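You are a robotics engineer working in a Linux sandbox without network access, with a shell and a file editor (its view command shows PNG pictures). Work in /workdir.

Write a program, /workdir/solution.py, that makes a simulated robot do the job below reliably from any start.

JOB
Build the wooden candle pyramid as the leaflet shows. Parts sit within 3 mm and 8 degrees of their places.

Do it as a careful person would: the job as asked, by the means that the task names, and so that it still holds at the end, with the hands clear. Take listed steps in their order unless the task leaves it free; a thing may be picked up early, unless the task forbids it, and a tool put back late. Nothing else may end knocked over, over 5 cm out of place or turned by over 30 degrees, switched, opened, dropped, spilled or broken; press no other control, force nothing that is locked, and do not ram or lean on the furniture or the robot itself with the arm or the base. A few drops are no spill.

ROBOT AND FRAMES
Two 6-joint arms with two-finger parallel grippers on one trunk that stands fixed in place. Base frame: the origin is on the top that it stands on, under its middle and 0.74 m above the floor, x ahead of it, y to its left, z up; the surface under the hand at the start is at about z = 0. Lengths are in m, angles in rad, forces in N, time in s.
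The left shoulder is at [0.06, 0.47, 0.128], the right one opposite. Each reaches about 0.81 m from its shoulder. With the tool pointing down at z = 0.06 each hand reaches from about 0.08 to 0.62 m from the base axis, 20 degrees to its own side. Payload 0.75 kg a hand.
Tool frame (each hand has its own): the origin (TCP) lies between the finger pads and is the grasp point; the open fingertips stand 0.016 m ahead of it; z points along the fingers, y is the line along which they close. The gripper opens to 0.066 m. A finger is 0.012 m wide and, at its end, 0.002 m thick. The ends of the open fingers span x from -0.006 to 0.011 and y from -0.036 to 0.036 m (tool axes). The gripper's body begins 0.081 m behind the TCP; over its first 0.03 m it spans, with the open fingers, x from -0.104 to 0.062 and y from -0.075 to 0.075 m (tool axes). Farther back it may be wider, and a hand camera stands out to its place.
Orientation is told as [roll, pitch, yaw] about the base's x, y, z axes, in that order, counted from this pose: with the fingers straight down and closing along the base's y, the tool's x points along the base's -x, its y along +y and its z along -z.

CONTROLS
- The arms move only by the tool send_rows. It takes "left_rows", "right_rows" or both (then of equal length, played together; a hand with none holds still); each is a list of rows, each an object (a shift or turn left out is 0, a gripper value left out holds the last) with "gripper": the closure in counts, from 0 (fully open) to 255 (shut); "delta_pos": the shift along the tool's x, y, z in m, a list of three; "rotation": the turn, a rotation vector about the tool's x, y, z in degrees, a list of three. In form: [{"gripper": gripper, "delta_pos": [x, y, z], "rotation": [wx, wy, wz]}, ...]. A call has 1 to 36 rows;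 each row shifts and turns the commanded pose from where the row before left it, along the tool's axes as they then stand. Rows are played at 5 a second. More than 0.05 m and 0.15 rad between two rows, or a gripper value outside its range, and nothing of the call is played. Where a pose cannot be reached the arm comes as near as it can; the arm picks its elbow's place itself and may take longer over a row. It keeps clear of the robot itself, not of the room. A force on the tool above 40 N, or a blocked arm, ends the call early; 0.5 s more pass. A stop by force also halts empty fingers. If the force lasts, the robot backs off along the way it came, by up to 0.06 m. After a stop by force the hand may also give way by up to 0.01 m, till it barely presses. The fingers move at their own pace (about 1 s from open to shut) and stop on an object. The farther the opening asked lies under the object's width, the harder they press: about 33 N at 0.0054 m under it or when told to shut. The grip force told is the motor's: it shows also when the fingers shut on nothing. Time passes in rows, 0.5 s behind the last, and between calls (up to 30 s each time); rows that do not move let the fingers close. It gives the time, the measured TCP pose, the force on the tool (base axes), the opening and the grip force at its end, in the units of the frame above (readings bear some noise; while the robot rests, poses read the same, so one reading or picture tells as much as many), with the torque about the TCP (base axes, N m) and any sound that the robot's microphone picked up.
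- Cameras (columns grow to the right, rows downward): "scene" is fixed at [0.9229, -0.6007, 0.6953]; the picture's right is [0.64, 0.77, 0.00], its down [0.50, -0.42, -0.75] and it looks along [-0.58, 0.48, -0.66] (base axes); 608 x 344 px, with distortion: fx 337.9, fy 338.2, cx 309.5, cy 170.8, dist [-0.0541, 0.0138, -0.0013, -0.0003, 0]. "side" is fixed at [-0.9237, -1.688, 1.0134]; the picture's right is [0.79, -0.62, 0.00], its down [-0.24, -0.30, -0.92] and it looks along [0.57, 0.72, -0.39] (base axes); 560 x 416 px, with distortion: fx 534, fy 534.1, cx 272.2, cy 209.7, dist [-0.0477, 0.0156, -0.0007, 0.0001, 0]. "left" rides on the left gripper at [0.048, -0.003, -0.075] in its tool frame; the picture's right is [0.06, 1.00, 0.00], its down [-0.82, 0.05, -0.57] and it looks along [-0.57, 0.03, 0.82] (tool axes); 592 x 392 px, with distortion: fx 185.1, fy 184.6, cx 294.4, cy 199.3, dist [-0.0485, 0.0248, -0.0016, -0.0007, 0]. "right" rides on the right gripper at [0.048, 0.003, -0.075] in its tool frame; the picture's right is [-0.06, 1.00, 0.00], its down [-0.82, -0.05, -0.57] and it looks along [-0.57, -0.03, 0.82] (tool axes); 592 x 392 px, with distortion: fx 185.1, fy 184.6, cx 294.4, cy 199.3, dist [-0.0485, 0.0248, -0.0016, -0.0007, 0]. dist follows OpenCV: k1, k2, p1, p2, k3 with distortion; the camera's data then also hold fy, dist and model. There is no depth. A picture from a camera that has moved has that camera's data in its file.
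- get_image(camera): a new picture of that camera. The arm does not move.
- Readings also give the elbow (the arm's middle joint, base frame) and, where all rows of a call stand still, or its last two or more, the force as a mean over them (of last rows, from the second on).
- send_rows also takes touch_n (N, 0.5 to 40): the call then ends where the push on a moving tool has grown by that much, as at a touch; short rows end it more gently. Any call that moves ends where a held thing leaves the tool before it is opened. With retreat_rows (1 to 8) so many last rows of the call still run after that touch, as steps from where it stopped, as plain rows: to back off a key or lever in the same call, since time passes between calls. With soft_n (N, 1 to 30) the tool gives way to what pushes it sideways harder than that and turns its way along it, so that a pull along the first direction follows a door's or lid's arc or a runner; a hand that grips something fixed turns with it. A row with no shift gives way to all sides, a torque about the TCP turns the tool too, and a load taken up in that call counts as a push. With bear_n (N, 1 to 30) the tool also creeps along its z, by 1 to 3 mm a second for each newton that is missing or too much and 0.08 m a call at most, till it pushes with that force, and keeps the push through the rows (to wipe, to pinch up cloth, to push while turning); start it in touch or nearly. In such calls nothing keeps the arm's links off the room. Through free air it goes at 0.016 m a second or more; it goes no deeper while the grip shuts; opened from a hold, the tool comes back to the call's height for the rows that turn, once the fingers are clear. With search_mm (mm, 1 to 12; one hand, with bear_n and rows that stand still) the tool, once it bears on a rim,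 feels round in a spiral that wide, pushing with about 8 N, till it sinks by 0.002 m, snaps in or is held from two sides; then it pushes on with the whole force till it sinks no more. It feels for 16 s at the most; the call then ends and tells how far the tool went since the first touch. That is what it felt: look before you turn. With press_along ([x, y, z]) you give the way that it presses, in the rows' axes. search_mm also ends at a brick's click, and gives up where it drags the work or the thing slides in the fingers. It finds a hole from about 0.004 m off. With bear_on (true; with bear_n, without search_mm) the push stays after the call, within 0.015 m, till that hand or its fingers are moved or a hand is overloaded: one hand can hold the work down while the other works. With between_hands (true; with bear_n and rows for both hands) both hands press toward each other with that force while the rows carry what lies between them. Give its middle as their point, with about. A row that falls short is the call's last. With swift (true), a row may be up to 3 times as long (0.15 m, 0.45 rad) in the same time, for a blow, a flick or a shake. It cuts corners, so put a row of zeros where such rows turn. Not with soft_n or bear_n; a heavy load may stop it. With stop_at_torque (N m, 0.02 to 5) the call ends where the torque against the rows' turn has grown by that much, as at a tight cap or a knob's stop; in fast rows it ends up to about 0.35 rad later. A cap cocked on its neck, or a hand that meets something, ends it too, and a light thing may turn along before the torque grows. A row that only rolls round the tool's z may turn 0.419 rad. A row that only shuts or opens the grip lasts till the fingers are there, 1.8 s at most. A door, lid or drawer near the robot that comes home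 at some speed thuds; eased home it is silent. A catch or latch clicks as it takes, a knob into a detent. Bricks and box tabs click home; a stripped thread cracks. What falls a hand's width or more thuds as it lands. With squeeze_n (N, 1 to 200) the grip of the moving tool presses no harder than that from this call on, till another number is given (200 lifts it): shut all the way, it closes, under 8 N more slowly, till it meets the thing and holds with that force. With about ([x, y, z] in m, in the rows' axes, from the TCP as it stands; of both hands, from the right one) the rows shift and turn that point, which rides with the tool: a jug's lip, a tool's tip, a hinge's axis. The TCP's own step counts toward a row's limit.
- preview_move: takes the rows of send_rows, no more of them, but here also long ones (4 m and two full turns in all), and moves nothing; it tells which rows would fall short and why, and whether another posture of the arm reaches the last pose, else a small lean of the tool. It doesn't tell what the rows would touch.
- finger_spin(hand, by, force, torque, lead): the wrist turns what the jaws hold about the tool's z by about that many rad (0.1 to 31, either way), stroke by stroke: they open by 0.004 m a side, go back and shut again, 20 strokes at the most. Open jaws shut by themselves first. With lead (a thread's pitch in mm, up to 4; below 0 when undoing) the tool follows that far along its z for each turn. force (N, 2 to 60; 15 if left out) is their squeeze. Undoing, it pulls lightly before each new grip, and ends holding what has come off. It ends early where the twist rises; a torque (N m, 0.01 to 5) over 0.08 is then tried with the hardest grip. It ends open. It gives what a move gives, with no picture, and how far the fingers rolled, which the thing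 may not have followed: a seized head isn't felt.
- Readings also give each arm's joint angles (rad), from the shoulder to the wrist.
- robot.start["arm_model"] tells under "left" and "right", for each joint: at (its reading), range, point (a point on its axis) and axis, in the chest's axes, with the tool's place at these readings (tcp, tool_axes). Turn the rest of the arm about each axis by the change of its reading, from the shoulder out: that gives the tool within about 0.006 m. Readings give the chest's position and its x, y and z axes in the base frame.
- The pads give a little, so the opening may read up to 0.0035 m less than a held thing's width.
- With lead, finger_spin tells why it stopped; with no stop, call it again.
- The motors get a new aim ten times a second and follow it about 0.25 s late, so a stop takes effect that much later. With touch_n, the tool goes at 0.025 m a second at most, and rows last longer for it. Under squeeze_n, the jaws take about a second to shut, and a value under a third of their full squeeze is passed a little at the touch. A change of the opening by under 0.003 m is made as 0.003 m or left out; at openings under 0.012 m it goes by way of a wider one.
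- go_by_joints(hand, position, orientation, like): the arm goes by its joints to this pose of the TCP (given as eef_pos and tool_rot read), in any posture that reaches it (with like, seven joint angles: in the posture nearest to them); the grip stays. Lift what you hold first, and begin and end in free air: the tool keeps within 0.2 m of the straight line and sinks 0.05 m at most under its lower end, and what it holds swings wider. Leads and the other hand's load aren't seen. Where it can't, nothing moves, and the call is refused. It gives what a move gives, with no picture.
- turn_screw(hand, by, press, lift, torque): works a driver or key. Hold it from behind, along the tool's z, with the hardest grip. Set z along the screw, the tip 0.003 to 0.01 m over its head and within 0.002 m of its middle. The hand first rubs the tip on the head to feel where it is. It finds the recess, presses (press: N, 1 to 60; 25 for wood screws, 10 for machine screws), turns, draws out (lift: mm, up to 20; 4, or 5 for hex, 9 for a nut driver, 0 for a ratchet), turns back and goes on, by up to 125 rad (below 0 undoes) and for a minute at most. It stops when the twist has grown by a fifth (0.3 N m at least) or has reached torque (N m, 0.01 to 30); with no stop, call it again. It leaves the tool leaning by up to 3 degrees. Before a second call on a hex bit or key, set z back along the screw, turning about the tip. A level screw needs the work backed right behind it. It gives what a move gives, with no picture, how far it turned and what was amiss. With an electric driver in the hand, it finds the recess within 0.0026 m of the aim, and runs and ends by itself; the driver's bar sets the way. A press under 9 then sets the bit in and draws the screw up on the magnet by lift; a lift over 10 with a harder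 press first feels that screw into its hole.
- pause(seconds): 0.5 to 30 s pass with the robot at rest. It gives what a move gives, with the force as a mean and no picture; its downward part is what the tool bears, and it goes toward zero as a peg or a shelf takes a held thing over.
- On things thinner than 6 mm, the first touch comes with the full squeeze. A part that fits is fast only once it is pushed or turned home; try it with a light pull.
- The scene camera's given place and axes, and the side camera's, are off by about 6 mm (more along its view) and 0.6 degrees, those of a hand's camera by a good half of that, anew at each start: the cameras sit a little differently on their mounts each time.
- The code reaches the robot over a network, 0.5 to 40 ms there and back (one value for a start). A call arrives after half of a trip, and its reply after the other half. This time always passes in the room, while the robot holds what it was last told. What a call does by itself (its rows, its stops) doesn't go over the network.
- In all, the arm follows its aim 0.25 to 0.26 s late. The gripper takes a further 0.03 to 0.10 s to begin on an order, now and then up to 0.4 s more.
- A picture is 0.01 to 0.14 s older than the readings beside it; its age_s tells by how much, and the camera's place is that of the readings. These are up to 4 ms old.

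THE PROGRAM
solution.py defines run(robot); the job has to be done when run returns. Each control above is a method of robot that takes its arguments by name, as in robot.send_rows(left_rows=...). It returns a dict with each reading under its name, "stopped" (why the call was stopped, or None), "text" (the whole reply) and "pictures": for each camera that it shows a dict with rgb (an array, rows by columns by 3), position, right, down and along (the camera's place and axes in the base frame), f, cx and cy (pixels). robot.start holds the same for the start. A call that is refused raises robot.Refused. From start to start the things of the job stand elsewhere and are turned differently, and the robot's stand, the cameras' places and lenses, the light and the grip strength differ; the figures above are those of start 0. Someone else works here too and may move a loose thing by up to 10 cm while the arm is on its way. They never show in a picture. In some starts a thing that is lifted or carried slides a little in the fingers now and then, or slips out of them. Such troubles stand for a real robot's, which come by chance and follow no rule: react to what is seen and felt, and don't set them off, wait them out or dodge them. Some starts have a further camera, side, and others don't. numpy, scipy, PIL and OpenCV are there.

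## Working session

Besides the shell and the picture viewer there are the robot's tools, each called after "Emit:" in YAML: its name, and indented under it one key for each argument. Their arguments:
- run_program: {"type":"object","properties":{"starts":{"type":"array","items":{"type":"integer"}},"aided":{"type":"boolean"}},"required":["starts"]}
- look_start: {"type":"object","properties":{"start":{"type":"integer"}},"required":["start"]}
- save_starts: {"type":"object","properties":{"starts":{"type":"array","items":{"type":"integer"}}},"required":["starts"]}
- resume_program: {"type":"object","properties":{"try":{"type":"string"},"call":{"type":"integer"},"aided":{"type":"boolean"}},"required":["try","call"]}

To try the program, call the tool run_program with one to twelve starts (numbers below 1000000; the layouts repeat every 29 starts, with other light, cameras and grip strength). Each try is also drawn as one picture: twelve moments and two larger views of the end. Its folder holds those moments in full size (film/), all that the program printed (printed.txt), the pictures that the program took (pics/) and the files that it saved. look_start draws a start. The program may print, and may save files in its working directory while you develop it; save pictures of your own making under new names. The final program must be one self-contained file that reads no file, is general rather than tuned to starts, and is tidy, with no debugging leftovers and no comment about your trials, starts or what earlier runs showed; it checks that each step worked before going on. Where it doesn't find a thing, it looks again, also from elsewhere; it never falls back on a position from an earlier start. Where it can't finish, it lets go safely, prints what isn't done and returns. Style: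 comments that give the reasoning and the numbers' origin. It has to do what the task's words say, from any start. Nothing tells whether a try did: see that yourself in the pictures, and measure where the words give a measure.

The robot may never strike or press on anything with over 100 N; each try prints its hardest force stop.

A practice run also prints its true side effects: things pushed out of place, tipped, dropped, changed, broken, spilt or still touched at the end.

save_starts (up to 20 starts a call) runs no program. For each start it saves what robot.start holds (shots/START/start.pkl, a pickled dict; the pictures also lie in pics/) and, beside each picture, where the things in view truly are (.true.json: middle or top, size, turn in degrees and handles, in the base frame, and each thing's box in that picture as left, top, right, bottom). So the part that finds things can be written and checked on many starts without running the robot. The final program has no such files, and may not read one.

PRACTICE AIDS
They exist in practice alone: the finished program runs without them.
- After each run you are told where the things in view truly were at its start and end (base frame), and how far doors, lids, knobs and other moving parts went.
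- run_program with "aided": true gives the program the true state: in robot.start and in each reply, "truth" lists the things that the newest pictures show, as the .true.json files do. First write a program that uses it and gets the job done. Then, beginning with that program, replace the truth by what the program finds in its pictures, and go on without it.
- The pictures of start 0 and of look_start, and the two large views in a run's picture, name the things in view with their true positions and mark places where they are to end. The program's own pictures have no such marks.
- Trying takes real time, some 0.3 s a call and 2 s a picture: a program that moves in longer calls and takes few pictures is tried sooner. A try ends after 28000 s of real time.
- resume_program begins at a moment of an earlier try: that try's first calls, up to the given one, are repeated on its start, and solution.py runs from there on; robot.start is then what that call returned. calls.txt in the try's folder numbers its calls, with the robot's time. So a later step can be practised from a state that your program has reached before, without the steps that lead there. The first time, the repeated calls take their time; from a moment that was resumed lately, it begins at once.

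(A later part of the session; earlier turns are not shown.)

```bash
cd /workdir && ls && wc -l src/*.py && ./save ctx5 && cat src/00_head.py src/10_shape.py src/12_parts.py
```

```text
bak
cfg
dev
lay.py
mk
pics
runs
save
sheet
shots
show
solution.py
src
start0
v
   86 src/00_head.py
  171 src/10_shape.py
   87 src/12_parts.py
  265 src/20_vision.py
  182 src/30_arm.py
  165 src/40_space.py
   78 src/45_calibrate.py
  168 src/46_find.py
  159 src/48_survey.py
  154 src/50_grasp.py
  114 src/55_take.py
  128 src/60_put.py
   52 src/70_job.py
 1809 total
"""Builds the wooden candle pyramid with two soft arms and their hand cameras."""
import os

for _pool in ("OPENBLAS_NUM_THREADS", "OMP_NUM_THREADS"):
    os.environ.setdefault(_pool, "1")  # the matrices here are small; threads only cost time

import cv2
import numpy as np
from scipy.spatial import ConvexHull, cKDTree
from scipy.spatial.transform import Rotation

cv2.setNumThreads(1)
MM = 1e-3
DEG = np.pi / 180
UP = np.array([0.0, 0.0, 1.0])


class Trouble(Exception):
    """A step did not work out; the message says which."""


class Lost(Trouble):
    """A thing has been moved or has slipped from the fingers."""

    def __init__(self, body):
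        super().__init__(f"the {body.kind} is not where it was")
        self.body = body


# ---------------------------------------------------------------------------- poses (4 x 4)

def pose(p=(0, 0, 0), R=np.eye(3)):
    p, R = np.asarray(p, float), np.asarray(R, float)
    T = np.zeros(np.broadcast_shapes(p.shape[:-1], R.shape[:-2]) + (4, 4))
    T[..., :3, :3], T[..., :3, 3], T[..., 3, 3] = R, p, 1
    return T


def shift(x=0.0, y=0.0, z=0.0):
    return pose(np.stack(np.broadcast_arrays(x, y, z), -1))


def turn(axis, angle):
    """Turn about the x, y or z axis (0, 1, 2); the angle may be an array."""
    T = pose(np.zeros(np.shape(angle) + (3,)))
    i, j = (axis + 1) % 3, (axis + 2) % 3
    T[..., i, i] = T[..., j, j] = np.cos(angle)
    T[..., j, i] = np.sin(angle)
    T[..., i, j] = -T[..., j, i]
    return T


def inv(T):
    R = np.swapaxes(T[..., :3, :3], -1, -2)
    return pose(-(R @ T[..., :3, 3:])[..., 0], R)


def apply(T, P):
    return P @ np.swapaxes(T[..., :3, :3], -1, -2) + (T[:3, 3] if T.ndim == 2 else T[..., None, :3, 3])


def unit(v):
    return v / np.maximum(np.linalg.norm(v, axis=-1, keepdims=True), 1e-12)


def motion(d):
    """The pose for six numbers: a shift and a rotation vector."""
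    d = np.asarray(d, float)
    return pose(d[..., :3], Rotation.from_rotvec(d[..., 3:]).as_matrix())


def change(A, B):
    """The six numbers that lead from pose A to pose B, in A's axes."""
    D = inv(A) @ B
    return np.concatenate([D[..., :3, 3], Rotation.from_matrix(D[..., :3, :3]).as_rotvec()], -1)


def heading(T):
    return np.arctan2(T[1, 0], T[0, 0])


def lean(T):
    """Angle between a pose's z axis and the vertical."""
    return np.arccos(np.clip(T[..., 2, 2], -1, 1))


# ---------------------------------------------------------------------------- solids

class Shape:
    """A solid given in mm: lathes (centre, profile of (radius, height) from bottom to top), convex hulls
    (their corners) and marks (outlines of holes in level faces). It knows its edges, what it hides from an
    eye, and how far points are from it."""

    STEP = 2.5   # mm between edge points
    CELL = 0.5   # mm, grid of the lathes' distance tables
    PAD = 30.0   # mm by which these tables reach beyond the lathe

    def __init__(self, lathes=(), hulls=(), marks=()):
        self.rows, self.cones, self.flanks = [], [], []
        self.tables, self.planes, self.pieces = [], [], []  # pieces: points all over each convex piece
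        for centre, profile in lathes:
            self.add_lathe(centre, np.array(profile, float))
        first = len(self.rows)
        for corners in hulls:
            self.add_hull(np.array(corners, float))
        for k, line in enumerate(self.rows[first:], first):  # an edge is none where another piece covers one of its faces
            at, step = line[:, :3], 0.4 * (line[:, 6:9] - line[:, 9:12])
            self.rows[k] = line[(self.distance((at + step) * MM) > 0) & (self.distance((at - step) * MM) > 0)]
        for outline in marks:
            for a, b in zip(np.array(outline, float), np.roll(outline, 1, 0)):
                self.add_line(a, b, UP, UP, mark=True)
        rows = np.vstack(self.rows)
        self.points, self.tangents, self.normal1, self.normal2 = rows[:, :3] * MM, rows[:, 3:6], rows[:, 6:9], rows[:, 9:12]
        self.crease = ((self.normal1 * self.normal2).sum(1) < 0.72) | (rows[:, 12] > 0)  # over 44 degrees shows
        self.cones = np.reshape(self.cones, (-1, 6)) * MM
        self.flanks = np.reshape(self.flanks, (-1, 7)) * [MM, MM, MM, MM, 1, 1, 1]
        self.middle = (self.points.min(0) + self.points.max(0)) / 2
        self.radius = np.linalg.norm(self.points - self.middle, axis=1).max() + 2 * MM
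        self.surface = np.vstack([self.points, *self.pieces])
        self.corners = np.array(np.meshgrid(*zip(self.surface.min(0), self.surface.max(0)))).reshape(3, -1).T
        self.skin = thinned(self.surface, 5 * MM)

    def add_line(self, a, b, normal1, normal2, mark=False):
        n = max(1, round(np.linalg.norm(b - a) / self.STEP))
        along = (np.arange(n)[:, None] + 0.5) / n
        self.rows.append(np.c_[a + along * (b - a), np.tile(np.r_[unit(b - a), normal1, normal2, mark], (n, 1))])

    def add_lathe(self, centre, profile):
        sides = np.diff(profile, axis=0)
        normals = np.vstack([[0, 1], unit(sides[:, ::-1] * [1, -1]), [0, 1]])
        for i, (r, z) in enumerate(profile):
            if r > 0.3:
                n = int(np.clip(2 * np.pi * r / self.STEP, 16, 110))
                angle = (np.arange(n) + 0.5 * (i % 2)) * 2 * np.pi / n
                c, s, one = np.cos(angle), np.sin(angle), np.ones(n)
                faces = [np.c_[m[0] * c, m[0] * s, m[1] * one] for m in normals[i:i + 2]]
                self.rows.append(np.c_[centre[0] + r * c, centre[1] + r * s, z * one, -s, c, 0 * c, faces[0], faces[1], 0 * c])
        for start, side, normal in zip(profile, sides, normals[1:]):
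            self.cones.append([*centre, *start, *(start + side)])
            n = max(1, round(np.linalg.norm(side) / self.STEP)) if normal[0] > 0.05 else 0
            rings = np.linspace(start, start + side, 2 + int(np.linalg.norm(side) / 3))
            self.pieces.append(np.vstack([level(centre + circle(r, 3 + int(2 * r)), z) for r, z in rings]) * MM)
            self.flanks += [[*centre, *(start + (k + 0.5) / n * side), *normal, way] for k in range(n) for way in (-1, 1)]
        low = profile[:, 1].min() - self.PAD
        cells = np.round((np.vstack([[0, profile[0, 1]], profile, [0, profile[-1, 1]]]) - [0, low]) / self.CELL).astype(np.int32)
        free = np.ones(cells.max(0)[::-1] + int(self.PAD / self.CELL), np.uint8)
        cv2.fillPoly(free, [cells], 0)
        self.tables.append((np.r_[centre, low] * MM, cv2.distanceTransform(free, cv2.DIST_L2, 5) * self.CELL * MM))

    def add_hull(self, corners):
        hull = ConvexHull(corners)
        n = 1 + min(30, int(np.ptp(corners, axis=0).max() / 3))
        shares = np.array([(i, j, n - i - j) for i in range(n + 1) for j in range(n + 1 - i)]) / n
        self.pieces.append(thinned(np.vstack([corners, *(shares @ corners[hull.simplices])]) * MM, 2 * MM))
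        planes = np.array([p for i, p in enumerate(hull.equations) if not np.isclose(hull.equations[:i], p, atol=2e-3).all(1).any()])
        self.planes.append(planes * [1, 1, 1, MM])
        on = np.abs(corners @ planes[:, :3].T + planes[:, 3]) < 0.02
        for i in range(len(corners)):
            for j in range(i):
                shared = planes[on[i] & on[j], :3]
                if len(shared) > 1:
                    self.add_line(corners[i], corners[j], shared[0], shared[1])

    def edges(self, eye):
        """Edge points that face the eye: places, directions, outward normals, and which are outlines."""
        sight = eye - self.points
        front1, front2 = (sight * self.normal1).sum(1) > 0, (sight * self.normal2).sum(1) > 0
        outline = front1 != front2
        shown = outline | (self.crease & front1)
        x, y, r, z, nr, nz, way = self.flanks.T  # a lathe's flank shows where the sight line grazes it
        graze = (nr * r - nz * (eye[2] - z)) / (nr * np.hypot(eye[0] - x, eye[1] - y) + 1e-12)
        angle = np.arctan2(eye[1] - y, eye[0] - x) + way * np.arccos(np.clip(graze, -1, 1))
        c, s, keep = np.cos(angle), np.sin(angle), np.abs(graze) < 1
        return (np.vstack([self.points[shown], np.c_[x + r * c, y + r * s, z][keep]]),
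                np.vstack([self.tangents[shown], np.c_[-nz * c, -nz * s, nr][keep]]),
                np.vstack([unit(self.normal1 + self.normal2)[shown], np.c_[nr * c, nr * s, nz][keep]]),
                np.r_[outline[shown], np.ones(keep.sum(), bool)])

    def hides(self, eye, points):
        """Which points lie behind the solid (by over 0.8 mm, so that its own edges still show)."""
        hidden = np.zeros(len(points), bool)
        far = np.linalg.norm(points - eye, axis=1)
        rays, middle = (points - eye) / far[:, None], self.middle - eye
        along = rays @ middle
        near = (middle @ middle - along ** 2 < self.radius ** 2) & (along - self.radius < far)
        if not near.any():
            return hidden
        rays, far = rays[near], far[near, None] - 0.8 * MM
        hit = np.zeros(len(rays), bool)
        dx, dy, dz = rays.T[:, :, None]
        with np.errstate(all="ignore"):
            level = self.cones[:, 3] == self.cones[:, 5]
            x, y, r0, z0, r1, z1 = self.cones[level].T
            t = (z0 - eye[2]) / dz
            r = np.hypot(eye[0] - x + t * dx, eye[1] - y + t * dy)
            hit |= ((t > 0) & (t < far) & ((r - r0) * (r - r1) < 0)).any(1)
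            x, y, r0, z0, r1, z1 = self.cones[~level].T
            ox, oy, slope = eye[0] - x, eye[1] - y, (r1 - r0) / (z1 - z0)
            r = r0 + slope * (eye[2] - z0)
            a, b = dx * dx + dy * dy - (slope * dz) ** 2, ox * dx + oy * dy - r * slope * dz
            root = np.sqrt(b * b - a * (ox * ox + oy * oy - r * r))
            for t in ((-b - root) / a, (-b + root) / a):
                z = eye[2] + t * dz
                hit |= ((t > 0) & (t < far) & ((z - z0) * (z - z1) < 0)).any(1)
            for planes in self.planes:
                rate = rays @ planes[:, :3].T
                t = -(planes[:, :3] @ eye + planes[:, 3] + 0.02 * MM) / rate
                enter, leave = np.where(rate < 0, t, 0).max(1), np.where(rate >= 0, t, 9).min(1)
                hit |= (enter < leave) & (enter < far[:, 0])
        hidden[near] = hit
        return hidden

    def distance(self, points):
        """Distance from the solid: zero or less inside, and never more than the true one."""
        best = np.full(len(points), np.inf)
        for origin, table in self.tables:
            p = (points - origin) / (self.CELL * MM)
            cell = np.stack([p[:, 2], np.hypot(p[:, 0], p[:, 1])])
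            inside = np.clip(np.round(cell), 0, np.array(table.shape)[:, None] - 1).astype(int)
            beyond = np.hypot(*(cell - inside)) * self.CELL * MM
            best = np.minimum(best, np.hypot(table[inside[0], inside[1]], beyond))
        for planes in self.planes:
            best = np.minimum(best, (points @ planes[:, :3].T + planes[:, 3]).max(1))
        return best


def thinned(points, spacing):
    """The first point in each cell of a grid."""
    return points[np.unique(np.floor(points / spacing), axis=0, return_index=True)[1]]


def circle(radius, count, first=0.0):
    angles = first + np.arange(count) * 2 * np.pi / count
    return np.c_[radius * np.cos(angles), radius * np.sin(angles)]


def prism(outline, z0, z1):
    return np.array([(x, y, z) for z in (z0, z1) for x, y in outline], float)


def rectangle(x0, x1, y0, y1):
    return [(x0, y0), (x1, y0), (x1, y1), (x0, y1)]


def level(outline, z):
    return np.array([(x, y, z) for x, y in outline], float)


def tube(outer, inner, bottom, top):
    return [(outer, bottom), (outer, top), (inner, top), (inner, bottom + 0.1), (0, bottom + 0.1)]


def solid(*profile):
    """A lathe about the origin, closed at both ends."""
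    return (0, 0), [(0, profile[0][1]), *profile, (0, profile[-1][1])]


# Sizes in mm, measured by fitting these solids to close pictures. Each part stands on z = 0.
SOCKETS, CUPS, RINGS = circle(68, 3), circle(83, 3, np.pi / 3), circle(30, 3)
BLADE = [(23.9, -7), (73.8, -19.9), (84.7, -12), (84.7, 12), (73.8, 19.9), (23.9, 7)]
PITCH = shift(z=8.1) @ turn(0, 28.5 * DEG)  # the blade's plane in its vane
RAY = np.array([(x, y, z) for y in (-3.3, 3.3) for x, z in ((0, 0), (4.4, 6.07), (0, 16.8), (-4.4, 6.07))])
SHAPES = {
    "base": Shape([solid((101, 0), (103, 5), (103, 12.3), (100, 18.1)), ((0, 0), [(2.5, 18.1), (2.5, 25.6), (0, 25.6)])]
                  + [(c, tube(12.9, 8.05, 18.1, 31)) for c in SOCKETS]
                  + [(c, [(16, 18.1), (16, 19)] + tube(10.15, 7.05, 19, 30)) for c in CUPS]),
    "turntable": Shape([solid((46, 10), (46, 16.2)), solid((4.05, 16.2), (4.05, 150)), solid((12, 0), (12, 10))]
                       + [(c, tube(12.4, 9.1, 16.2, 22)) for c in RINGS]),
    "tree": Shape([solid((8.2, 0), (8.2, 9), (11.7, 9.6), (11.9, 18.1), (9.6, 22.9), (10.05, 30.2), (8.2, 32.8), (0.6, 52))]),
    "snowman": Shape([solid((8.5, 0), (8.5, 8.2), (7.2, 10), (11.6, 16.1), (11.6, 24.4), (7.1, 30.6), (8.5, 34.2),
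                            (8.8, 43.6), (8.9, 44.1), (5.3, 44.1), (5.3, 52))]),
    "bell": Shape([solid((8, 0), (8, 8), (11.7, 9.9), (12.1, 12.5), (9.5, 19.3), (9.4, 33.6), (7.1, 39.3), (2.9, 41.7),
                         (4, 45.6), (2, 48))]),
    "pillar": Shape([solid((7.7, 0), (7.8, 15.8), (7.2, 23.7), (6.5, 35.6), (7.7, 48), (7.9, 85), (6.1, 92.2), (7.95, 99.7),
                           (7.95, 106), (3.8, 106), (3.8, 122))]),
    "candle": Shape([solid((6.7, 0), (6.7, 63.2), (3.5, 68), (1.5, 70))]),
    "yoke": Shape([solid((21, 0), (21, 14))],
                  [apply(turn(2, k * 120 * DEG), prism(rectangle(10, 81.1, -10.9, 10.9), 0, 11.5)) for k in range(3)],
                  [level(circle(4.9, 16), 14)] + [level(c + circle(4.75, 16), 11.5) for c in SOCKETS]),
    "hub": Shape([solid((9, 0), (9, 16), (31, 16), (31, 38)), ((0, 0), tube(8, 4.1, 38, 48))], (),
                 [apply(turn(2, k * 60 * DEG), level(rectangle(15.9, 26.15, -2.6, 2.6), 38)) for k in range(6)]),
    # A vane's origin lies on its peg's axis, in the underside of its bar; x leads out along the blade.
    "vane": Shape(hulls=[np.vstack([prism(rectangle(-5, 5, -2.4, 2.4), -16, 0), level(rectangle(-3.7, 3.7, -1.3, 1.3), -18)]),
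                         prism(rectangle(-5, 33.7, -3.85, 3.85), 0, 14), apply(PITCH, prism(BLADE, -1.3, 1.3))]),
    "star": Shape([solid((3.7, 0), (3.7, 23))], [apply(shift(z=30.4) @ turn(1, k * 72 * DEG), RAY) for k in range(5)]),
    "holder": Shape([solid((22, 0), (22, 4.3)), ((0, 0), tube(9.7, 4.3, 4.3, 13.2))]),
    "rail": Shape((), [prism(rectangle(-12, 36, -141, 141), 8, 26), prism(rectangle(-14, 36, -141, 141), 0, 8)],
                  [level(rectangle(-5.5, 5.5, y - 3.3, y + 3.3), 26) for y in range(-125, 126, 50)]),
    "leaflet": Shape(hulls=[[(x, y, z) for y in (-210, 210) for x, z in ((0, 0), (3, 0), (144, 265.5), (147, 265.5))],
                            prism(rectangle(3, 200, -210, 210), 0, 3)]),
    "rack": Shape([((x, y), tube(12.75, 8.7, 8, 17.8)) for x in (-30, 30) for y in (-60, 0, 60)],
                  [prism(rectangle(-51.7, 51.7, -84.7, 84.7), 0, 8)]),
}
COLOURS = dict(base="brown", hub="brown", turntable="pale", vane="birch", pillar="pale", rack="wood", rail="wood", holder="wood",
               yoke="red", candle="red", bell="yellow", star="yellow", tree="green", snowman="grey", leaflet="white", tips="black")
# Directions in a part that can point up when it has fallen (faces of its convex hull under its centre of mass).
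FALLEN = dict(vane=[(0, 0.22, -0.97), (0, 0.71, -0.71), (-0.19, -0.68, 0.71)], tree=[(0.97, 0, -0.25)], snowman=[(1, 0, -0.1)],
              bell=[(1, 0, -0.12)], pillar=[(1, 0, 0)], candle=[(1, 0, 0)], star=[(0, 1, 0)], yoke=[(0, 0, -1)],
              hub=[(0.6, 0, 0.8), (1, 0, 0), (0.4, 0, -0.9)], turntable=[(0.28, 0, 0.96), (0.95, 0, -0.3)])

# The hand, in the fingers' frame. A finger's y counts from the plane of its pad: TIP is the outline that
# its own camera sees, FINGER holds all of it.
TIP = np.array([(8.2, 0, 17.5), (-1.25, 0, 17.5), (18.4, 6, -31.6), (-26.2, 6.8, -56), (18.4, 21, -31.6), (-26.2, 29, -56)])
FINGER = np.array([(8.6, -0.4, 18), (-1.7, -0.4, 18), (8.6, 2.6, 18), (-1.7, 2.6, 18), (19, 5.5, -31), (-27, 6, -56),
                   (19, 22, -31), (-27, 30, -56), (23, 5, -83), (-21, 5, -83), (23, 43, -83), (-21, 43, -83), (22, 42, -46), (-21, 42, -46)])
SHAPES["tips"] = Shape(hulls=[(TIP + [0, 33, 0]) * [1, s, 1] for s in (-1, 1)])
FINGERS = [(s, Shape(hulls=[FINGER * [1, s, 1]])) for s in (-1, 1)]
PALM = Shape([solid((42, -235), (42, -111))],
             [prism(rectangle(-35, 35, -75, 75), -111, -81), prism(rectangle(-104, 0, -24, 24), -135, -81),
              prism(rectangle(0, 62, -20, 20), -110, -78)])
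LINK = Shape([solid((40, -30), (40, 330))])  # an upper arm or a forearm, along z
FOOT = Shape([solid((105, 0), (105, 15), (80, 20), (80, 160))], [prism(rectangle(-215, 0, -60, 60), 0, 60)])
MAST = Shape([solid((50, 0), (50, 60), (30, 80), (30, 600))])
FIXTURES = [(FOOT, shift(0.06, 0.47)), (FOOT, shift(0.06, -0.47)), (MAST, shift(-0.04) @ turn(1, -0.15))]


class Body:
    """A thing with its own pose: on the table, on a parent that it moves with, or in the fingers of a holder."""

    def __init__(self, kind, own, parent=None):
        self.kind, self.shape = kind, SHAPES[kind]
        self.own, self.parent, self.holder = own, parent, None
        self.seated = False

    @property
    def place(self):
        return self.holder.hand() @ self.own if self.holder else self.parent.place @ self.own if self.parent else self.own

    @property
    def chain(self):
        """The body and all that carry it."""
        return [self] + (self.parent.chain if self.parent else [])

    def attach(self, parent=None, holder=None):
        """Change what carries the body; it stays where it is."""
        place = self.place
        if self.holder:
            self.holder.held = None
        if holder:
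            holder.held = self
        self.own, self.parent, self.holder = np.eye(4), parent, holder
        self.own = inv(self.place) @ place
```

```bash
cd /workdir && cat src/20_vision.py src/30_arm.py
```

```text
# ---------------------------------------------------------------------------- seeing

TABLE_COLOUR = np.array([110.0, 150.0, 122.0])  # pictures are balanced so that the green top has this colour
RANDOM = np.random.default_rng(0)


def cross_matrix(p):
    return np.cross(np.eye(3), p)


def spread(frame, mm, degrees):
    """Turns standard normal numbers into small motions of a body: with these deviations along and about the
    axes of `frame`, which is given in the body's axes."""
    R, p = frame[:3, :3], frame[:3, 3]
    sizes = np.r_[np.broadcast_to(mm, 3) * MM, np.broadcast_to(degrees, 3) * DEG]
    return np.block([[R, cross_matrix(p) @ R], [np.zeros((3, 3)), R]]) * sizes


def upright_spread(T, mm, degrees, about=(0, 0, 0)):
    """The same with the base frame's axes, for a body at T, turning about a point of the body."""
    return spread(pose(about, T[:3, :3].T), mm, degrees)


class View:
    """What a hand's camera sees at the joints q, from the pose C, and what stands in its way. Without a
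    picture it serves to judge a viewpoint."""

    def __init__(self, arm, q, bodies, picture=None):
        self.arm, self.q, self.bodies, self.mate = arm, q, bodies, None
        data = arm.robot.start["pictures"][arm.side] if picture is None else picture
        self.f, self.c = np.array([data["f"], data["fy"]]), np.array([data["cx"], data["cy"]])
        self.lens, self.size = np.array(data["dist"], float), np.array(np.shape(data["rgb"])[1::-1])
        if picture is not None:
            rgb = np.asarray(picture["rgb"], np.float32)
            some = rgb[:220:4, ::4].reshape(-1, 3)  # the fingers fill the rest
            green = some[(some[:, 1] > 1.06 * some[:, 0]) & (some[:, 1] > some[:, 2]) & (some[:, 1] > 45)]
            if len(green) > 600:
                arm.gain = TABLE_COLOUR / np.median(green, 0)
            self.image, self.fields = rgb * arm.gain.astype(np.float32), {}
        self.C = self.expected = arm.camera(q)
        # A calibrated arm's error at the work, 0.12 m before the camera.
        self.spread = spread(shift(z=0.12), 0.6, 0.2)
        other = arm.other
        self.other_hand = other.hand()
        self.near_screens = [(shape, inv(arm.eye) @ shift(y=s * arm.gap / 2)) for s, shape in FINGERS]
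        self.far_screens = [(shape, shift(y=s * other.gap / 2)) for s, shape in FINGERS] + [(PALM, np.eye(4))]

    @property
    def hand(self):
        return self.C @ inv(self.arm.eye)

    def seen(self, body):
        """The body's pose in the camera's frame."""
        if body.holder is self.arm:
            return inv(self.arm.eye) @ body.own
        if body.holder:
            return inv(self.C) @ (self.mate.hand if self.mate else self.other_hand) @ body.own
        return inv(self.C) @ body.place

    def project(self, P):
        x, y = (P[..., i] / np.maximum(P[..., 2], 1e-4) for i in (0, 1))
        k1, k2, p1, p2, _ = self.lens
        r2 = np.minimum(x * x + y * y, 4)
        radial = 1 + r2 * (k1 + r2 * k2)
        return np.stack([x * radial + 2 * p1 * x * y + p2 * (r2 + 2 * x * x),
                         y * radial + p1 * (r2 + 2 * y * y) + 2 * p2 * x * y], -1) * self.f + self.c

    def covers(self, P, uv):
        """Within the picture, less its far corners, where the lens model no longer holds."""
        return (P[:, 2] > 0.02) & (np.hypot(P[:, 0], P[:, 1]) < 1.35 * P[:, 2]) & ((uv > 4) & (uv < self.size - 5)).all(1)

    def unhidden(self, P, bodies):
        other = inv(self.C) @ (self.mate.hand if self.mate else self.other_hand)
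        screens = [(b.shape, self.seen(b)) for b in bodies] + [(shape, other @ T) for shape, T in self.far_screens]
        free = np.ones(len(P), bool)
        for shape, T in self.near_screens + screens:
            T = inv(T)
            free[free] = ~shape.hides(T[:3, 3], apply(T, P[free]))
        return free

    def edges(self, bodies, screens=None):
        """For each body the edge points that should show: body point, pixel, normal in the picture (outward
        on outlines), whether it is an outline, and a weight."""
        parts = []
        for k, body in enumerate(bodies):
            T = self.seen(body)
            points, tangents, outward, outline = body.shape.edges(inv(T)[:3, 3])
            parts.append(np.c_[points, apply(T, points), tangents @ T[:3, :3].T, outward @ T[:3, :3].T, outline, np.full(len(points), k)])
        rows = np.vstack(parts)
        rows = rows[self.covers(rows[:, 3:6], self.project(rows[:, 3:6]))]
        screens = self.bodies if screens is None else screens
        rows = rows[self.unhidden(rows[:, 3:6], list(bodies) + [b for b in screens if b not in bodies])]
        P = rows[:, 3:6]
        uv = self.project(P)
        along = self.project(P + Shape.STEP * MM * rows[:, 6:9]) - uv
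        normal = unit(along[:, ::-1] * [-1, 1])
        normal *= np.where(((self.project(P + 1e-4 * rows[:, 9:12]) - uv) * normal).sum(1) < 0, -1, 1)[:, None]
        weight = np.minimum(np.linalg.norm(along, axis=1) / 3, 1)  # points closer than 3 px tell the same
        i, j = cKDTree(uv).query_pairs(3.6, output_type="ndarray").T
        across = np.abs(((uv[j] - uv[i]) * normal[i]).sum(1))
        blurred = (across > 0.7) & (across < 2.6) & (np.abs((normal[i] * normal[j]).sum(1)) > 0.8)
        weight[np.union1d(i[blurred], j[blurred])] *= 0.2  # edges this close run together in the picture
        return [(rows[m, :3], uv[m], normal[m], rows[m, 12] > 0, weight[m]) for m in rows[:, 13] == np.arange(len(bodies))[:, None]]

    def sample(self, image, uv, how=cv2.INTER_LINEAR):
        uv = uv.astype(np.float32)
        return cv2.remap(image, uv[..., 0], uv[..., 1], how, borderMode=cv2.BORDER_REPLICATE)

    def steps(self, uv, normal, reach):
        """The four strongest colour steps across each edge point: their offsets (px) and strengths."""
        offsets = np.arange(-reach - 1.5, reach + 1.51, 0.5)
        line = uv[:, None] + offsets[:, None] * normal[:, None]
        profile = sum(self.sample(self.image, line + k * normal[:, None, ::-1] * [-1, 1], cv2.INTER_CUBIC) for k in (-1, 0, 1)) / 3
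        slope = np.sqrt(((profile[:, 2:] - profile[:, :-2]) ** 2).mean(2))
        a, b, c = slope[:, :-2], slope[:, 1:-1], slope[:, 2:]
        strength = np.where((b > a) & (b >= c), b, 0)
        at = offsets[2:-2] + 0.25 * (a - c) / np.minimum(a - 2 * b + c, -1e-6)
        order = np.argsort(-strength, axis=1)[:, :4]
        return np.take_along_axis(at, order, 1), np.take_along_axis(strength, order, 1)

    def field(self, colour, blur):
        """Per pixel: the edges' doubled direction (which averages out in clutter) and the likeness to a colour."""
        if "edges" not in self.fields:
            smooth = cv2.GaussianBlur(self.image, (0, 0), 0.9)
            gx, gy = cv2.Sobel(smooth, -1, 1, 0) / 8, cv2.Sobel(smooth, -1, 0, 1) / 8
            xx, xy, yy = (gx * gx).sum(2), (gx * gy).sum(2), (gy * gy).sum(2)
            self.fields["edges"] = np.dstack([xx - yy, 2 * xy]) / (xx + yy + 120)[..., None]
        if (colour, blur) not in self.fields:
            edges = cv2.GaussianBlur(self.fields["edges"], (0, 0), blur) * np.float32(np.hypot(1, blur / 1.5))
            self.fields[colour, blur] = np.dstack([edges, cv2.GaussianBlur(self.likeness(colour), (0, 0), blur)])
        return self.fields[colour, blur]

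    def likeness(self, colour):
        return likeness(colour, cv2.GaussianBlur(self.image, (0, 0), 0.7))

    def open_to(self, bodies, hands=True):
        """Per pixel: 1 where neither a hand nor one of these bodies stands in the picture."""
        mask = np.ones(self.size[::-1], np.uint8)
        other = inv(self.C) @ self.other_hand
        screens = self.near_screens + [(shape, other @ T) for shape, T in self.far_screens]
        screens += [(shape, inv(self.C) @ T) for shape, T in FIXTURES]
        for shape, T in screens * hands + [(b.shape, self.seen(b)) for b in bodies]:
            for piece in shape.pieces:
                P = apply(T, piece)
                P = P[(P[:, 2] > 0.005) & (np.hypot(P[:, 0], P[:, 1]) < 2.5 * P[:, 2])]
                if len(P) > 2:
                    cv2.fillConvexPoly(mask, cv2.convexHull(np.round(self.project(P)).astype(np.int32)), 0)
        return cv2.erode(mask, np.ones((3, 3)))


def above(x, limit, width):
    return np.clip(0.5 + 0.5 * (x - limit) / width, 0, 1)


def likeness(colour, image):
    """How well each pixel suits a colour, 0 to 1. The limits lie between the clusters of the parts' pixels,
    in log ratios of the channels, which shadows hardly change."""
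    r, g, b = np.log(np.moveaxis(image, -1, 0) + 12)
    warm, yellow, light = r - g, g - b, (r + g + b) / 3
    wood = above(warm, -0.17, 0.05) * above(-warm, -0.42, 0.08) * above(-yellow, -0.75, 0.1) * above(light, 4.15, 0.2)
    return {"black": lambda: above(-g, -4.2, 0.25),
            "table": lambda: above(-warm, 0.17, 0.05) * above(yellow, 0.08, 0.04),
            "green": lambda: above(yellow - warm, 0.72, 0.12) * above(-warm, 0.3, 0.1),
            "red": lambda: above(warm - 0.5 * yellow, 0.24, 0.1),
            "yellow": lambda: above(yellow - warm, 0.54, 0.1) * above(warm, -0.14, 0.06) * above(yellow, 0.5, 0.1),
            "white": lambda: wood * above(-yellow, -0.25, 0.05) * above(-warm, -0.04, 0.05) * above(light, 4.6, 0.2),
            "grey": lambda: above(warm, -0.14, 0.05) * above(-warm, -0.06, 0.05) * above(-yellow, -0.28, 0.06),
            "pale": lambda: wood * above(yellow - 2 * warm, 0.2, 0.09) * above(yellow, 0.15, 0.05),
            "birch": lambda: wood * above(-warm, -0.13, 0.13),
            "brown": lambda: wood * above(2 * warm - yellow, -0.14, 0.09),
            "wood": lambda: wood * above(yellow + warm, 0.14, 0.06)}[colour]()


def search(views, body, motions, starts=None, count=700):
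    """Random search for a body about its pose, or about each of several, with normal numbers put through
    `motions`. It narrows in from a blurred picture to a sharp one and returns the best score."""
    results = []
    for start in [body.own] if starts is None else starts:
        body.own = start
        sights, size = [], 1.0
        for view in views:
            (points, uv, normal, outline, weight), = view.edges([body])
            if len(points) > 5:
                some = RANDOM.choice(len(points), min(len(points), 110), replace=False, p=weight / weight.sum())
                T = view.seen(body)
                sights.append((view, T, points[some], normal[some], outline[some], weight.sum() ** 0.5))
                moved = view.project(apply(T @ motion(RANDOM.normal(size=(20, 6)) @ motions.T), points[some]))
                size = max(size, np.median(np.abs(moved - uv[some])) * 1.5)
        best, scale, top = np.zeros((1, 6)), 1.0, -1.0
        while sights and scale * size > 0.45:
            blur = 5.0 if scale * size > 12 else 2.5 if scale * size > 4 else 1.0
            n = count if scale == 1 else count // 3
            tries = np.vstack([best, best[RANDOM.integers(len(best), size=n)] + scale * RANDOM.normal(size=(n, 6))])
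            moves, score = motion(tries @ motions.T), -0.004 * (tries ** 2).sum(1)
            for view, T, points, normal, outline, share in sights:
                uv, field = view.project(apply(T @ moves, points)), view.field(COLOURS[body.kind], blur)
                value = view.sample(field, uv)
                value = (value[..., 0] * (normal[:, 0] ** 2 - normal[:, 1] ** 2) + value[..., 1] * 2 * normal[:, 0] * normal[:, 1]).mean(1)
                if outline.any():
                    across = normal[outline] * (1 + blur)
                    inner, outer = (view.sample(field, uv[:, outline] + s * across)[..., 2].mean(1) for s in (-1, 1))
                    value += 0.6 * inner - 0.3 * outer
                score += value * share / sum(s[-1] for s in sights)
            order = np.argsort(-score)
            best, top, scale = tries[order[:6]], score[order[0]], scale * 0.4
        results.append((top, start @ motion(motions @ best[0])))
    results.sort(key=lambda r: -r[0])
    body.own = results[0][1]
    return results


def fit(views, free, stages=((5, 2.0), (3, 1.2), (3, 0.9))):
    """Fit bodies and cameras to the edges in the pictures.

    free maps each body to its spread about its present pose, or to (pose, spread). Each stage gives how far
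    edges are sought and their scale in px. Returns for each body the share of its edges that were found and
    their number; view.firmness tells how well each camera is pinned down."""
    bodies = list(free)
    priors = [p if isinstance(p, tuple) else (b.own, p) for b, p in free.items()] + [(v.expected, v.spread) for v in views]
    slot = {item: np.arange(6 * k, 6 * k + 6) for k, item in enumerate(bodies + list(views))}
    weights = [np.linalg.inv(S @ S.T) for _, S in priors]
    for reach, scale in stages:
        matches = [(view, body, points, uv, normal, weight, *view.steps(uv, normal, reach))
                   for view in views for body, (points, uv, normal, _, weight) in zip(bodies, view.edges(bodies)) if len(points) > 2]
        for _ in range(3):
            A, b = np.zeros((6 * len(slot), 6 * len(slot))), np.zeros(6 * len(slot))
            found = {body: np.zeros(2) for body in bodies}
            for view in views:
                view.firmness = np.zeros((6, 6))
            for view, body, points, uv, normal, weight, offsets, strength in matches:
                T = view.seen(body)
                P = apply(T, points)
                miss = offsets - ((view.project(P) - uv) * normal).sum(1)[:, None]
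                trust = strength ** 2 / (strength ** 2 + 100) / (1 + (miss / scale) ** 2) ** 2
                pick = np.arange(len(P)), (trust * strength ** 0.3).argmax(1)
                miss, trust = miss[pick], trust[pick] * weight
                found[body] += trust.sum(), weight.sum()
                g = normal * view.f / P[:, 2:]
                g = np.c_[g, -(g * P[:, :2]).sum(1) / P[:, 2]]  # px of miss per m in the camera's frame

                def lever(frame):
                    g_there = g @ frame[:3, :3]
                    return np.c_[g_there, np.cross(apply(inv(frame), P), g_there)]

                columns = {link: lever(view.seen(link)) for link in body.chain if link in slot}
                if body.holder is not view.arm:
                    columns[view] = -lever(np.eye(4))
                    view.firmness += columns[view].T @ (columns[view] * trust[:, None]) / scale ** 2
                    if body.holder and view.mate in slot:
                        columns[view.mate] = lever(inv(view.C) @ view.mate.C)
                J, at = np.hstack(list(columns.values())), np.concatenate([slot[item] for item in columns])
                A[np.ix_(at, at)] += J.T @ (J * trust[:, None]) / scale ** 2
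                b[at] += J.T @ (trust * miss) / scale ** 2
            now = [body.own for body in bodies] + [view.C for view in views]
            for at, T, (T0, _), W in zip(slot.values(), now, priors, weights):
                A[np.ix_(at, at)] += W
                b[at] -= W @ change(T0, T)
            moves = motion(np.linalg.solve(A, b).reshape(-1, 6))
            for body, move in zip(bodies, moves):
                body.own = body.own @ move
            for view, move in zip(views, moves[len(bodies):]):
                view.C = view.C @ move
    return {body: (hit / max(total, 1), total) for body, (hit, total) in found.items()}


# ---------------------------------------------------------------------------- arms

# Link lengths and joint ranges from robot.start["arm_model"]; the ranges keep a margin, and the
# wrist stays bent one way, so that each pose has a single posture.
UPPER, FORE, HAND = np.array([0.05955, 0.0, 0.3]), 0.3, 0.1997
LOWEST = np.array([-3.0, -1.7, 0.45, -2.6, 0.22, -2.95])
HIGHEST = np.array([3.0, 1.15, 2.95, 2.6, 2.1, 2.95])
PAD_GIVE = 4.5 * MM  # the opening reads up to 3.5 mm under a held thing's width; 1 mm more for the width's own error
FINGERS_DOWN = np.diag([-1.0, 1.0, -1.0, 1.0])  # the tool at roll = pitch = yaw = 0
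# The hand cameras on their mounts as the task tells them (shift, rotation vector).
MOUNTS = {"left": motion([0.048, -0.0029, -0.0747, -0.4901, -0.4620, 1.4593]),
          "right": motion([0.048, 0.0029, -0.0747, -0.4688, -0.4981, 1.5739])}


class Arm:
    """One arm: its kinematics, what is known of their errors, and its motion.

    Joint vectors q are always in terms of the readings. hand(q) is where the fingers then truly are."""

    def __init__(self, robot, side):
        self.robot, self.side = robot, side
        self.sign = 1.0 if side == "left" else -1.0
        self.shoulder = np.array([0.06, 0.47 * self.sign, 0.128])
        self.eye = MOUNTS[side]     # the camera in the fingers' frame
        self.local = np.eye(4)      # what the last look showed of the error that remains at this place
        self.other = None
        self.held, self.width = None, 0.0  # the body in its fingers, and how wide it is there
        self.gain = np.ones(3)      # colour balance of its camera
        self.trim = np.zeros(6)
        self.calibrate(np.zeros(18))
        self.read(robot.start)
        self.aim = self.q

    def frames(self, q):
        """Elbow, wrist and tool poses of the ideal arm."""
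        elbow = pose(self.shoulder) @ turn(2, q[..., 0]) @ turn(1, q[..., 1]) @ pose(UPPER) @ turn(1, q[..., 2])
        wrist = elbow @ shift(z=FORE) @ turn(2, q[..., 3]) @ turn(1, q[..., 4])
        return elbow, wrist, wrist @ turn(2, q[..., 5]) @ shift(z=HAND)

    def tool(self, q):
        return self.frames(q)[2]

    def inverse(self, T):
        """Joints of the ideal arm for tool poses; NaN out of reach."""
        w = T[..., :3, 3] - HAND * T[..., :3, 2] - self.shoulder
        out, upper, rake = np.hypot(w[..., 0], w[..., 1]), np.linalg.norm(UPPER), np.arctan2(UPPER[0], UPPER[2])
        c = (out ** 2 + w[..., 2] ** 2 - upper ** 2 - FORE ** 2) / (2 * upper * FORE)
        bend = np.arccos(np.where(np.abs(c) <= 1, c, np.nan))
        q0 = np.arctan2(w[..., 1], w[..., 0])
        q1 = np.arctan2(out, w[..., 2]) - np.arctan2(FORE * np.sin(bend), upper + FORE * c) - rake
        M = turn(1, -q1 - bend - rake) @ turn(2, -q0) @ T
        return np.stack([q0, q1, bend + rake, np.arctan2(M[..., 1, 2], M[..., 0, 2]),
                         np.arccos(np.clip(M[..., 2, 2], -1, 1)), np.arctan2(M[..., 2, 1], -M[..., 2, 0])], -1)

    def calibrate(self, errors):
        """errors: the joints' zeros, the seat of the arm's foot and the seat of the camera (6 each)."""
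        self.errors, self.zeros = errors, errors[:6]
        self.foot = pose(self.shoulder) @ motion(errors[6:12]) @ pose(-self.shoulder)
        self.mount = self.eye @ motion(errors[12:])

    def camera(self, q):
        return self.foot @ self.tool(q + self.zeros) @ self.mount

    def hand(self, q=None):
        return self.local @ self.camera(self.q if q is None else q) @ inv(self.eye)

    def joints(self, H):
        """Readings at which the fingers are at the poses H; NaN where the arm can't get there."""
        q = self.inverse(inv(self.local @ self.foot) @ H @ (self.eye @ inv(self.mount))) - self.zeros
        return np.where(((q > LOWEST) & (q < HIGHEST)).all(-1, keepdims=True), q, np.nan)

    def read(self, reply):
        R = Rotation.from_euler("xyz", reply[self.side + "_tool_rot"]).as_matrix()
        self.q = self.inverse(pose(reply[self.side + "_eef_pos"], R) @ FINGERS_DOWN)
        self.gap = reply[self.side + "_finger_gap"]
        self.force = np.array(reply[self.side + "_ft_force"])

    def order(self, q, way):
        """What to command so that the joints come to q, moving in the directions `way` (-1 to 1 each).

        Each joint sags under its load and sticks within a band of friction. Both were measured by stepping
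        to and fro at many postures: in mrad, with the shoulder's load in N m from the links' weights."""
        elbow, wrist, tool = (np.einsum("...i,...i", T[..., :2, 3] - self.shoulder[:2], turn(2, q[..., 0])[..., :2, 0])
                              for T in self.frames(q))
        load = (7.6 * elbow + 8.5 * wrist + 4.0 * tool)[..., None]
        shoulder = np.eye(6)[1]
        sag = np.array([0, 1.5, 6.8, 0, 1.5, 0]) + 3.2 * load * shoulder
        band = np.array([2.3, 8.2, 7.2, 2.6, 3.6, 3.0]) + 1.6 * np.abs(load) * shoulder
        return q + (band * way - sag) * 1e-3 + self.trim

    def sync(self):
        """Make the robot's commanded pose a known one, the one that holds the arm where it is."""
        self.trim = np.zeros(6)
        self.aim = self.order(self.q, 0)
        T = self.tool(self.aim) @ FINGERS_DOWN
        try:
            self.read(self.robot.go_by_joints(hand=self.side, position=T[:3, 3].tolist(),
                                              orientation=Rotation.from_matrix(T[:3, :3]).as_euler("xyz").tolist()))
        except self.robot.Refused:
            self.aim = self.q

    def solids(self):
        """The arm as an obstacle: shapes with their poses."""
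        elbow, wrist, _ = (self.foot @ T for T in self.frames(self.q + self.zeros))
        upper = elbow @ turn(1, np.arctan2(UPPER[0], UPPER[2]) - self.q[2] - self.zeros[2]) @ shift(z=-FORE)
        H = self.hand()
        return [(LINK, upper), (LINK, elbow), (PALM, H)] + [(shape, H @ shift(y=s * self.gap / 2)) for s, shape in FINGERS]

    def send(self, aims, grip=None, **options):
        """Play joint aims as rows, and see that the robot played them all and that nothing fell."""
        for first in range(0, len(aims), 36):
            part = aims[first:first + 36]
            T = self.tool(np.vstack([self.aim, part]))
            rows = [{"delta_pos": d[:3].tolist(), "rotation": (d[3:] / DEG).tolist()} for d in change(T[:-1], T[1:])]
            if grip is not None:
                rows[0]["gripper"] = grip
            reply = self.robot.send_rows(**{self.side + "_rows": rows}, **options)
            self.aim, why = part[-1], reply["stopped"] or ""
            arms = [self, self.other]
            for arm in arms:
                arm.read(reply)
            fallen = [arm.held for arm in arms if arm.held and (arm.gap < arm.width - PAD_GIVE or "left the tool" in why and arm.side + " hand" in why)]
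            if why or "out of reach" in reply["text"] or "would meet" in reply["text"] or fallen:
                for body in fallen:
                    body.attach()
                for arm in arms:
                    arm.sync()
                raise Lost(fallen[0]) if fallen else Trouble(f"the {self.side} arm was stopped")

    def follow(self, path, **options):
        """Move through these joints, one row each, and come to rest at the last."""
        steps = np.diff(np.vstack([self.q, path]), axis=0)
        way = np.clip((steps + np.vstack([steps[1:], steps[-1:]])) / 0.003, -1, 1)
        aims = self.order(np.asarray(path), way)
        self.send(np.vstack([aims, aims[-1], self.order(path[-1], 0.5 * way[-1])]), **options)

    def swing(self, stops, **options):
        """Go from one joint vector to the next, at up to 0.035 m and 0.12 rad a row, easing into each."""
        path, here = [], self.q
        for q in stops:
            T = self.tool(np.linspace(here, q, 13))
            steps = change(T[:-1], T[1:])
            rows = 12 * max(np.linalg.norm(steps[:, :3], axis=1).max() / 0.035, np.linalg.norm(steps[:, 3:], axis=1).max() / 0.12)
            pace = np.r_[0.5, np.ones(int(rows)), 0.6, 0.3, 0.1]
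            path += list(here + np.outer(np.cumsum(pace) / pace.sum(), q - here))
            here = q
        self.trim = np.zeros(6)
        self.follow(path, **options)

    def line(self, A, B, step):
        """Joints along the straight way from hand pose A to B, at most `step` apart; NaN where it can't be."""
        d = change(A, B)
        n = 1 + int(max(np.linalg.norm(d[:3]), 0.12 * np.linalg.norm(d[3:])) / step)
        return self.joints(A @ motion(np.outer(np.arange(1, n + 1) / n, d)))

    def glide(self, H, step=8 * MM, slack=7 * MM):
        """Go straight to H. In free air the hand ends within 4 mm of it; more than `slack` means that it is held up."""
        path = self.line(self.hand(), H, step)
        if np.isnan(path).any():
            raise Trouble(f"the {self.side} arm can't reach")
        self.follow(path)
        if np.linalg.norm(self.hand()[:3, 3] - H[:3, 3]) > slack:
            self.sync()
            raise Trouble(f"the {self.side} hand is held up")

    def settle(self, H, within=0.5 * MM, step=8 * MM):
        """Glide to H, then take up what friction leaves of the way."""
        self.glide(H, step)
        for _ in range(2):
            if np.linalg.norm(self.hand()[:3, 3] - H[:3, 3]) < within:
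                break
            q = self.joints(H)
            self.trim = np.clip(self.trim + 0.4 * (q - self.q), -0.006, 0.006)
            self.follow([q])

    def grip(self, gap, rows=3, **options):
        """Open or shut the fingers where the arm stands; 0.262 mm a count."""
        self.send(np.tile(self.aim, (rows, 1)), grip=counts(gap), **options)


def counts(gap):
    return int(np.clip(round((0.066 - gap) / 0.000261), 0, 255)) if gap > 0 else 255
```

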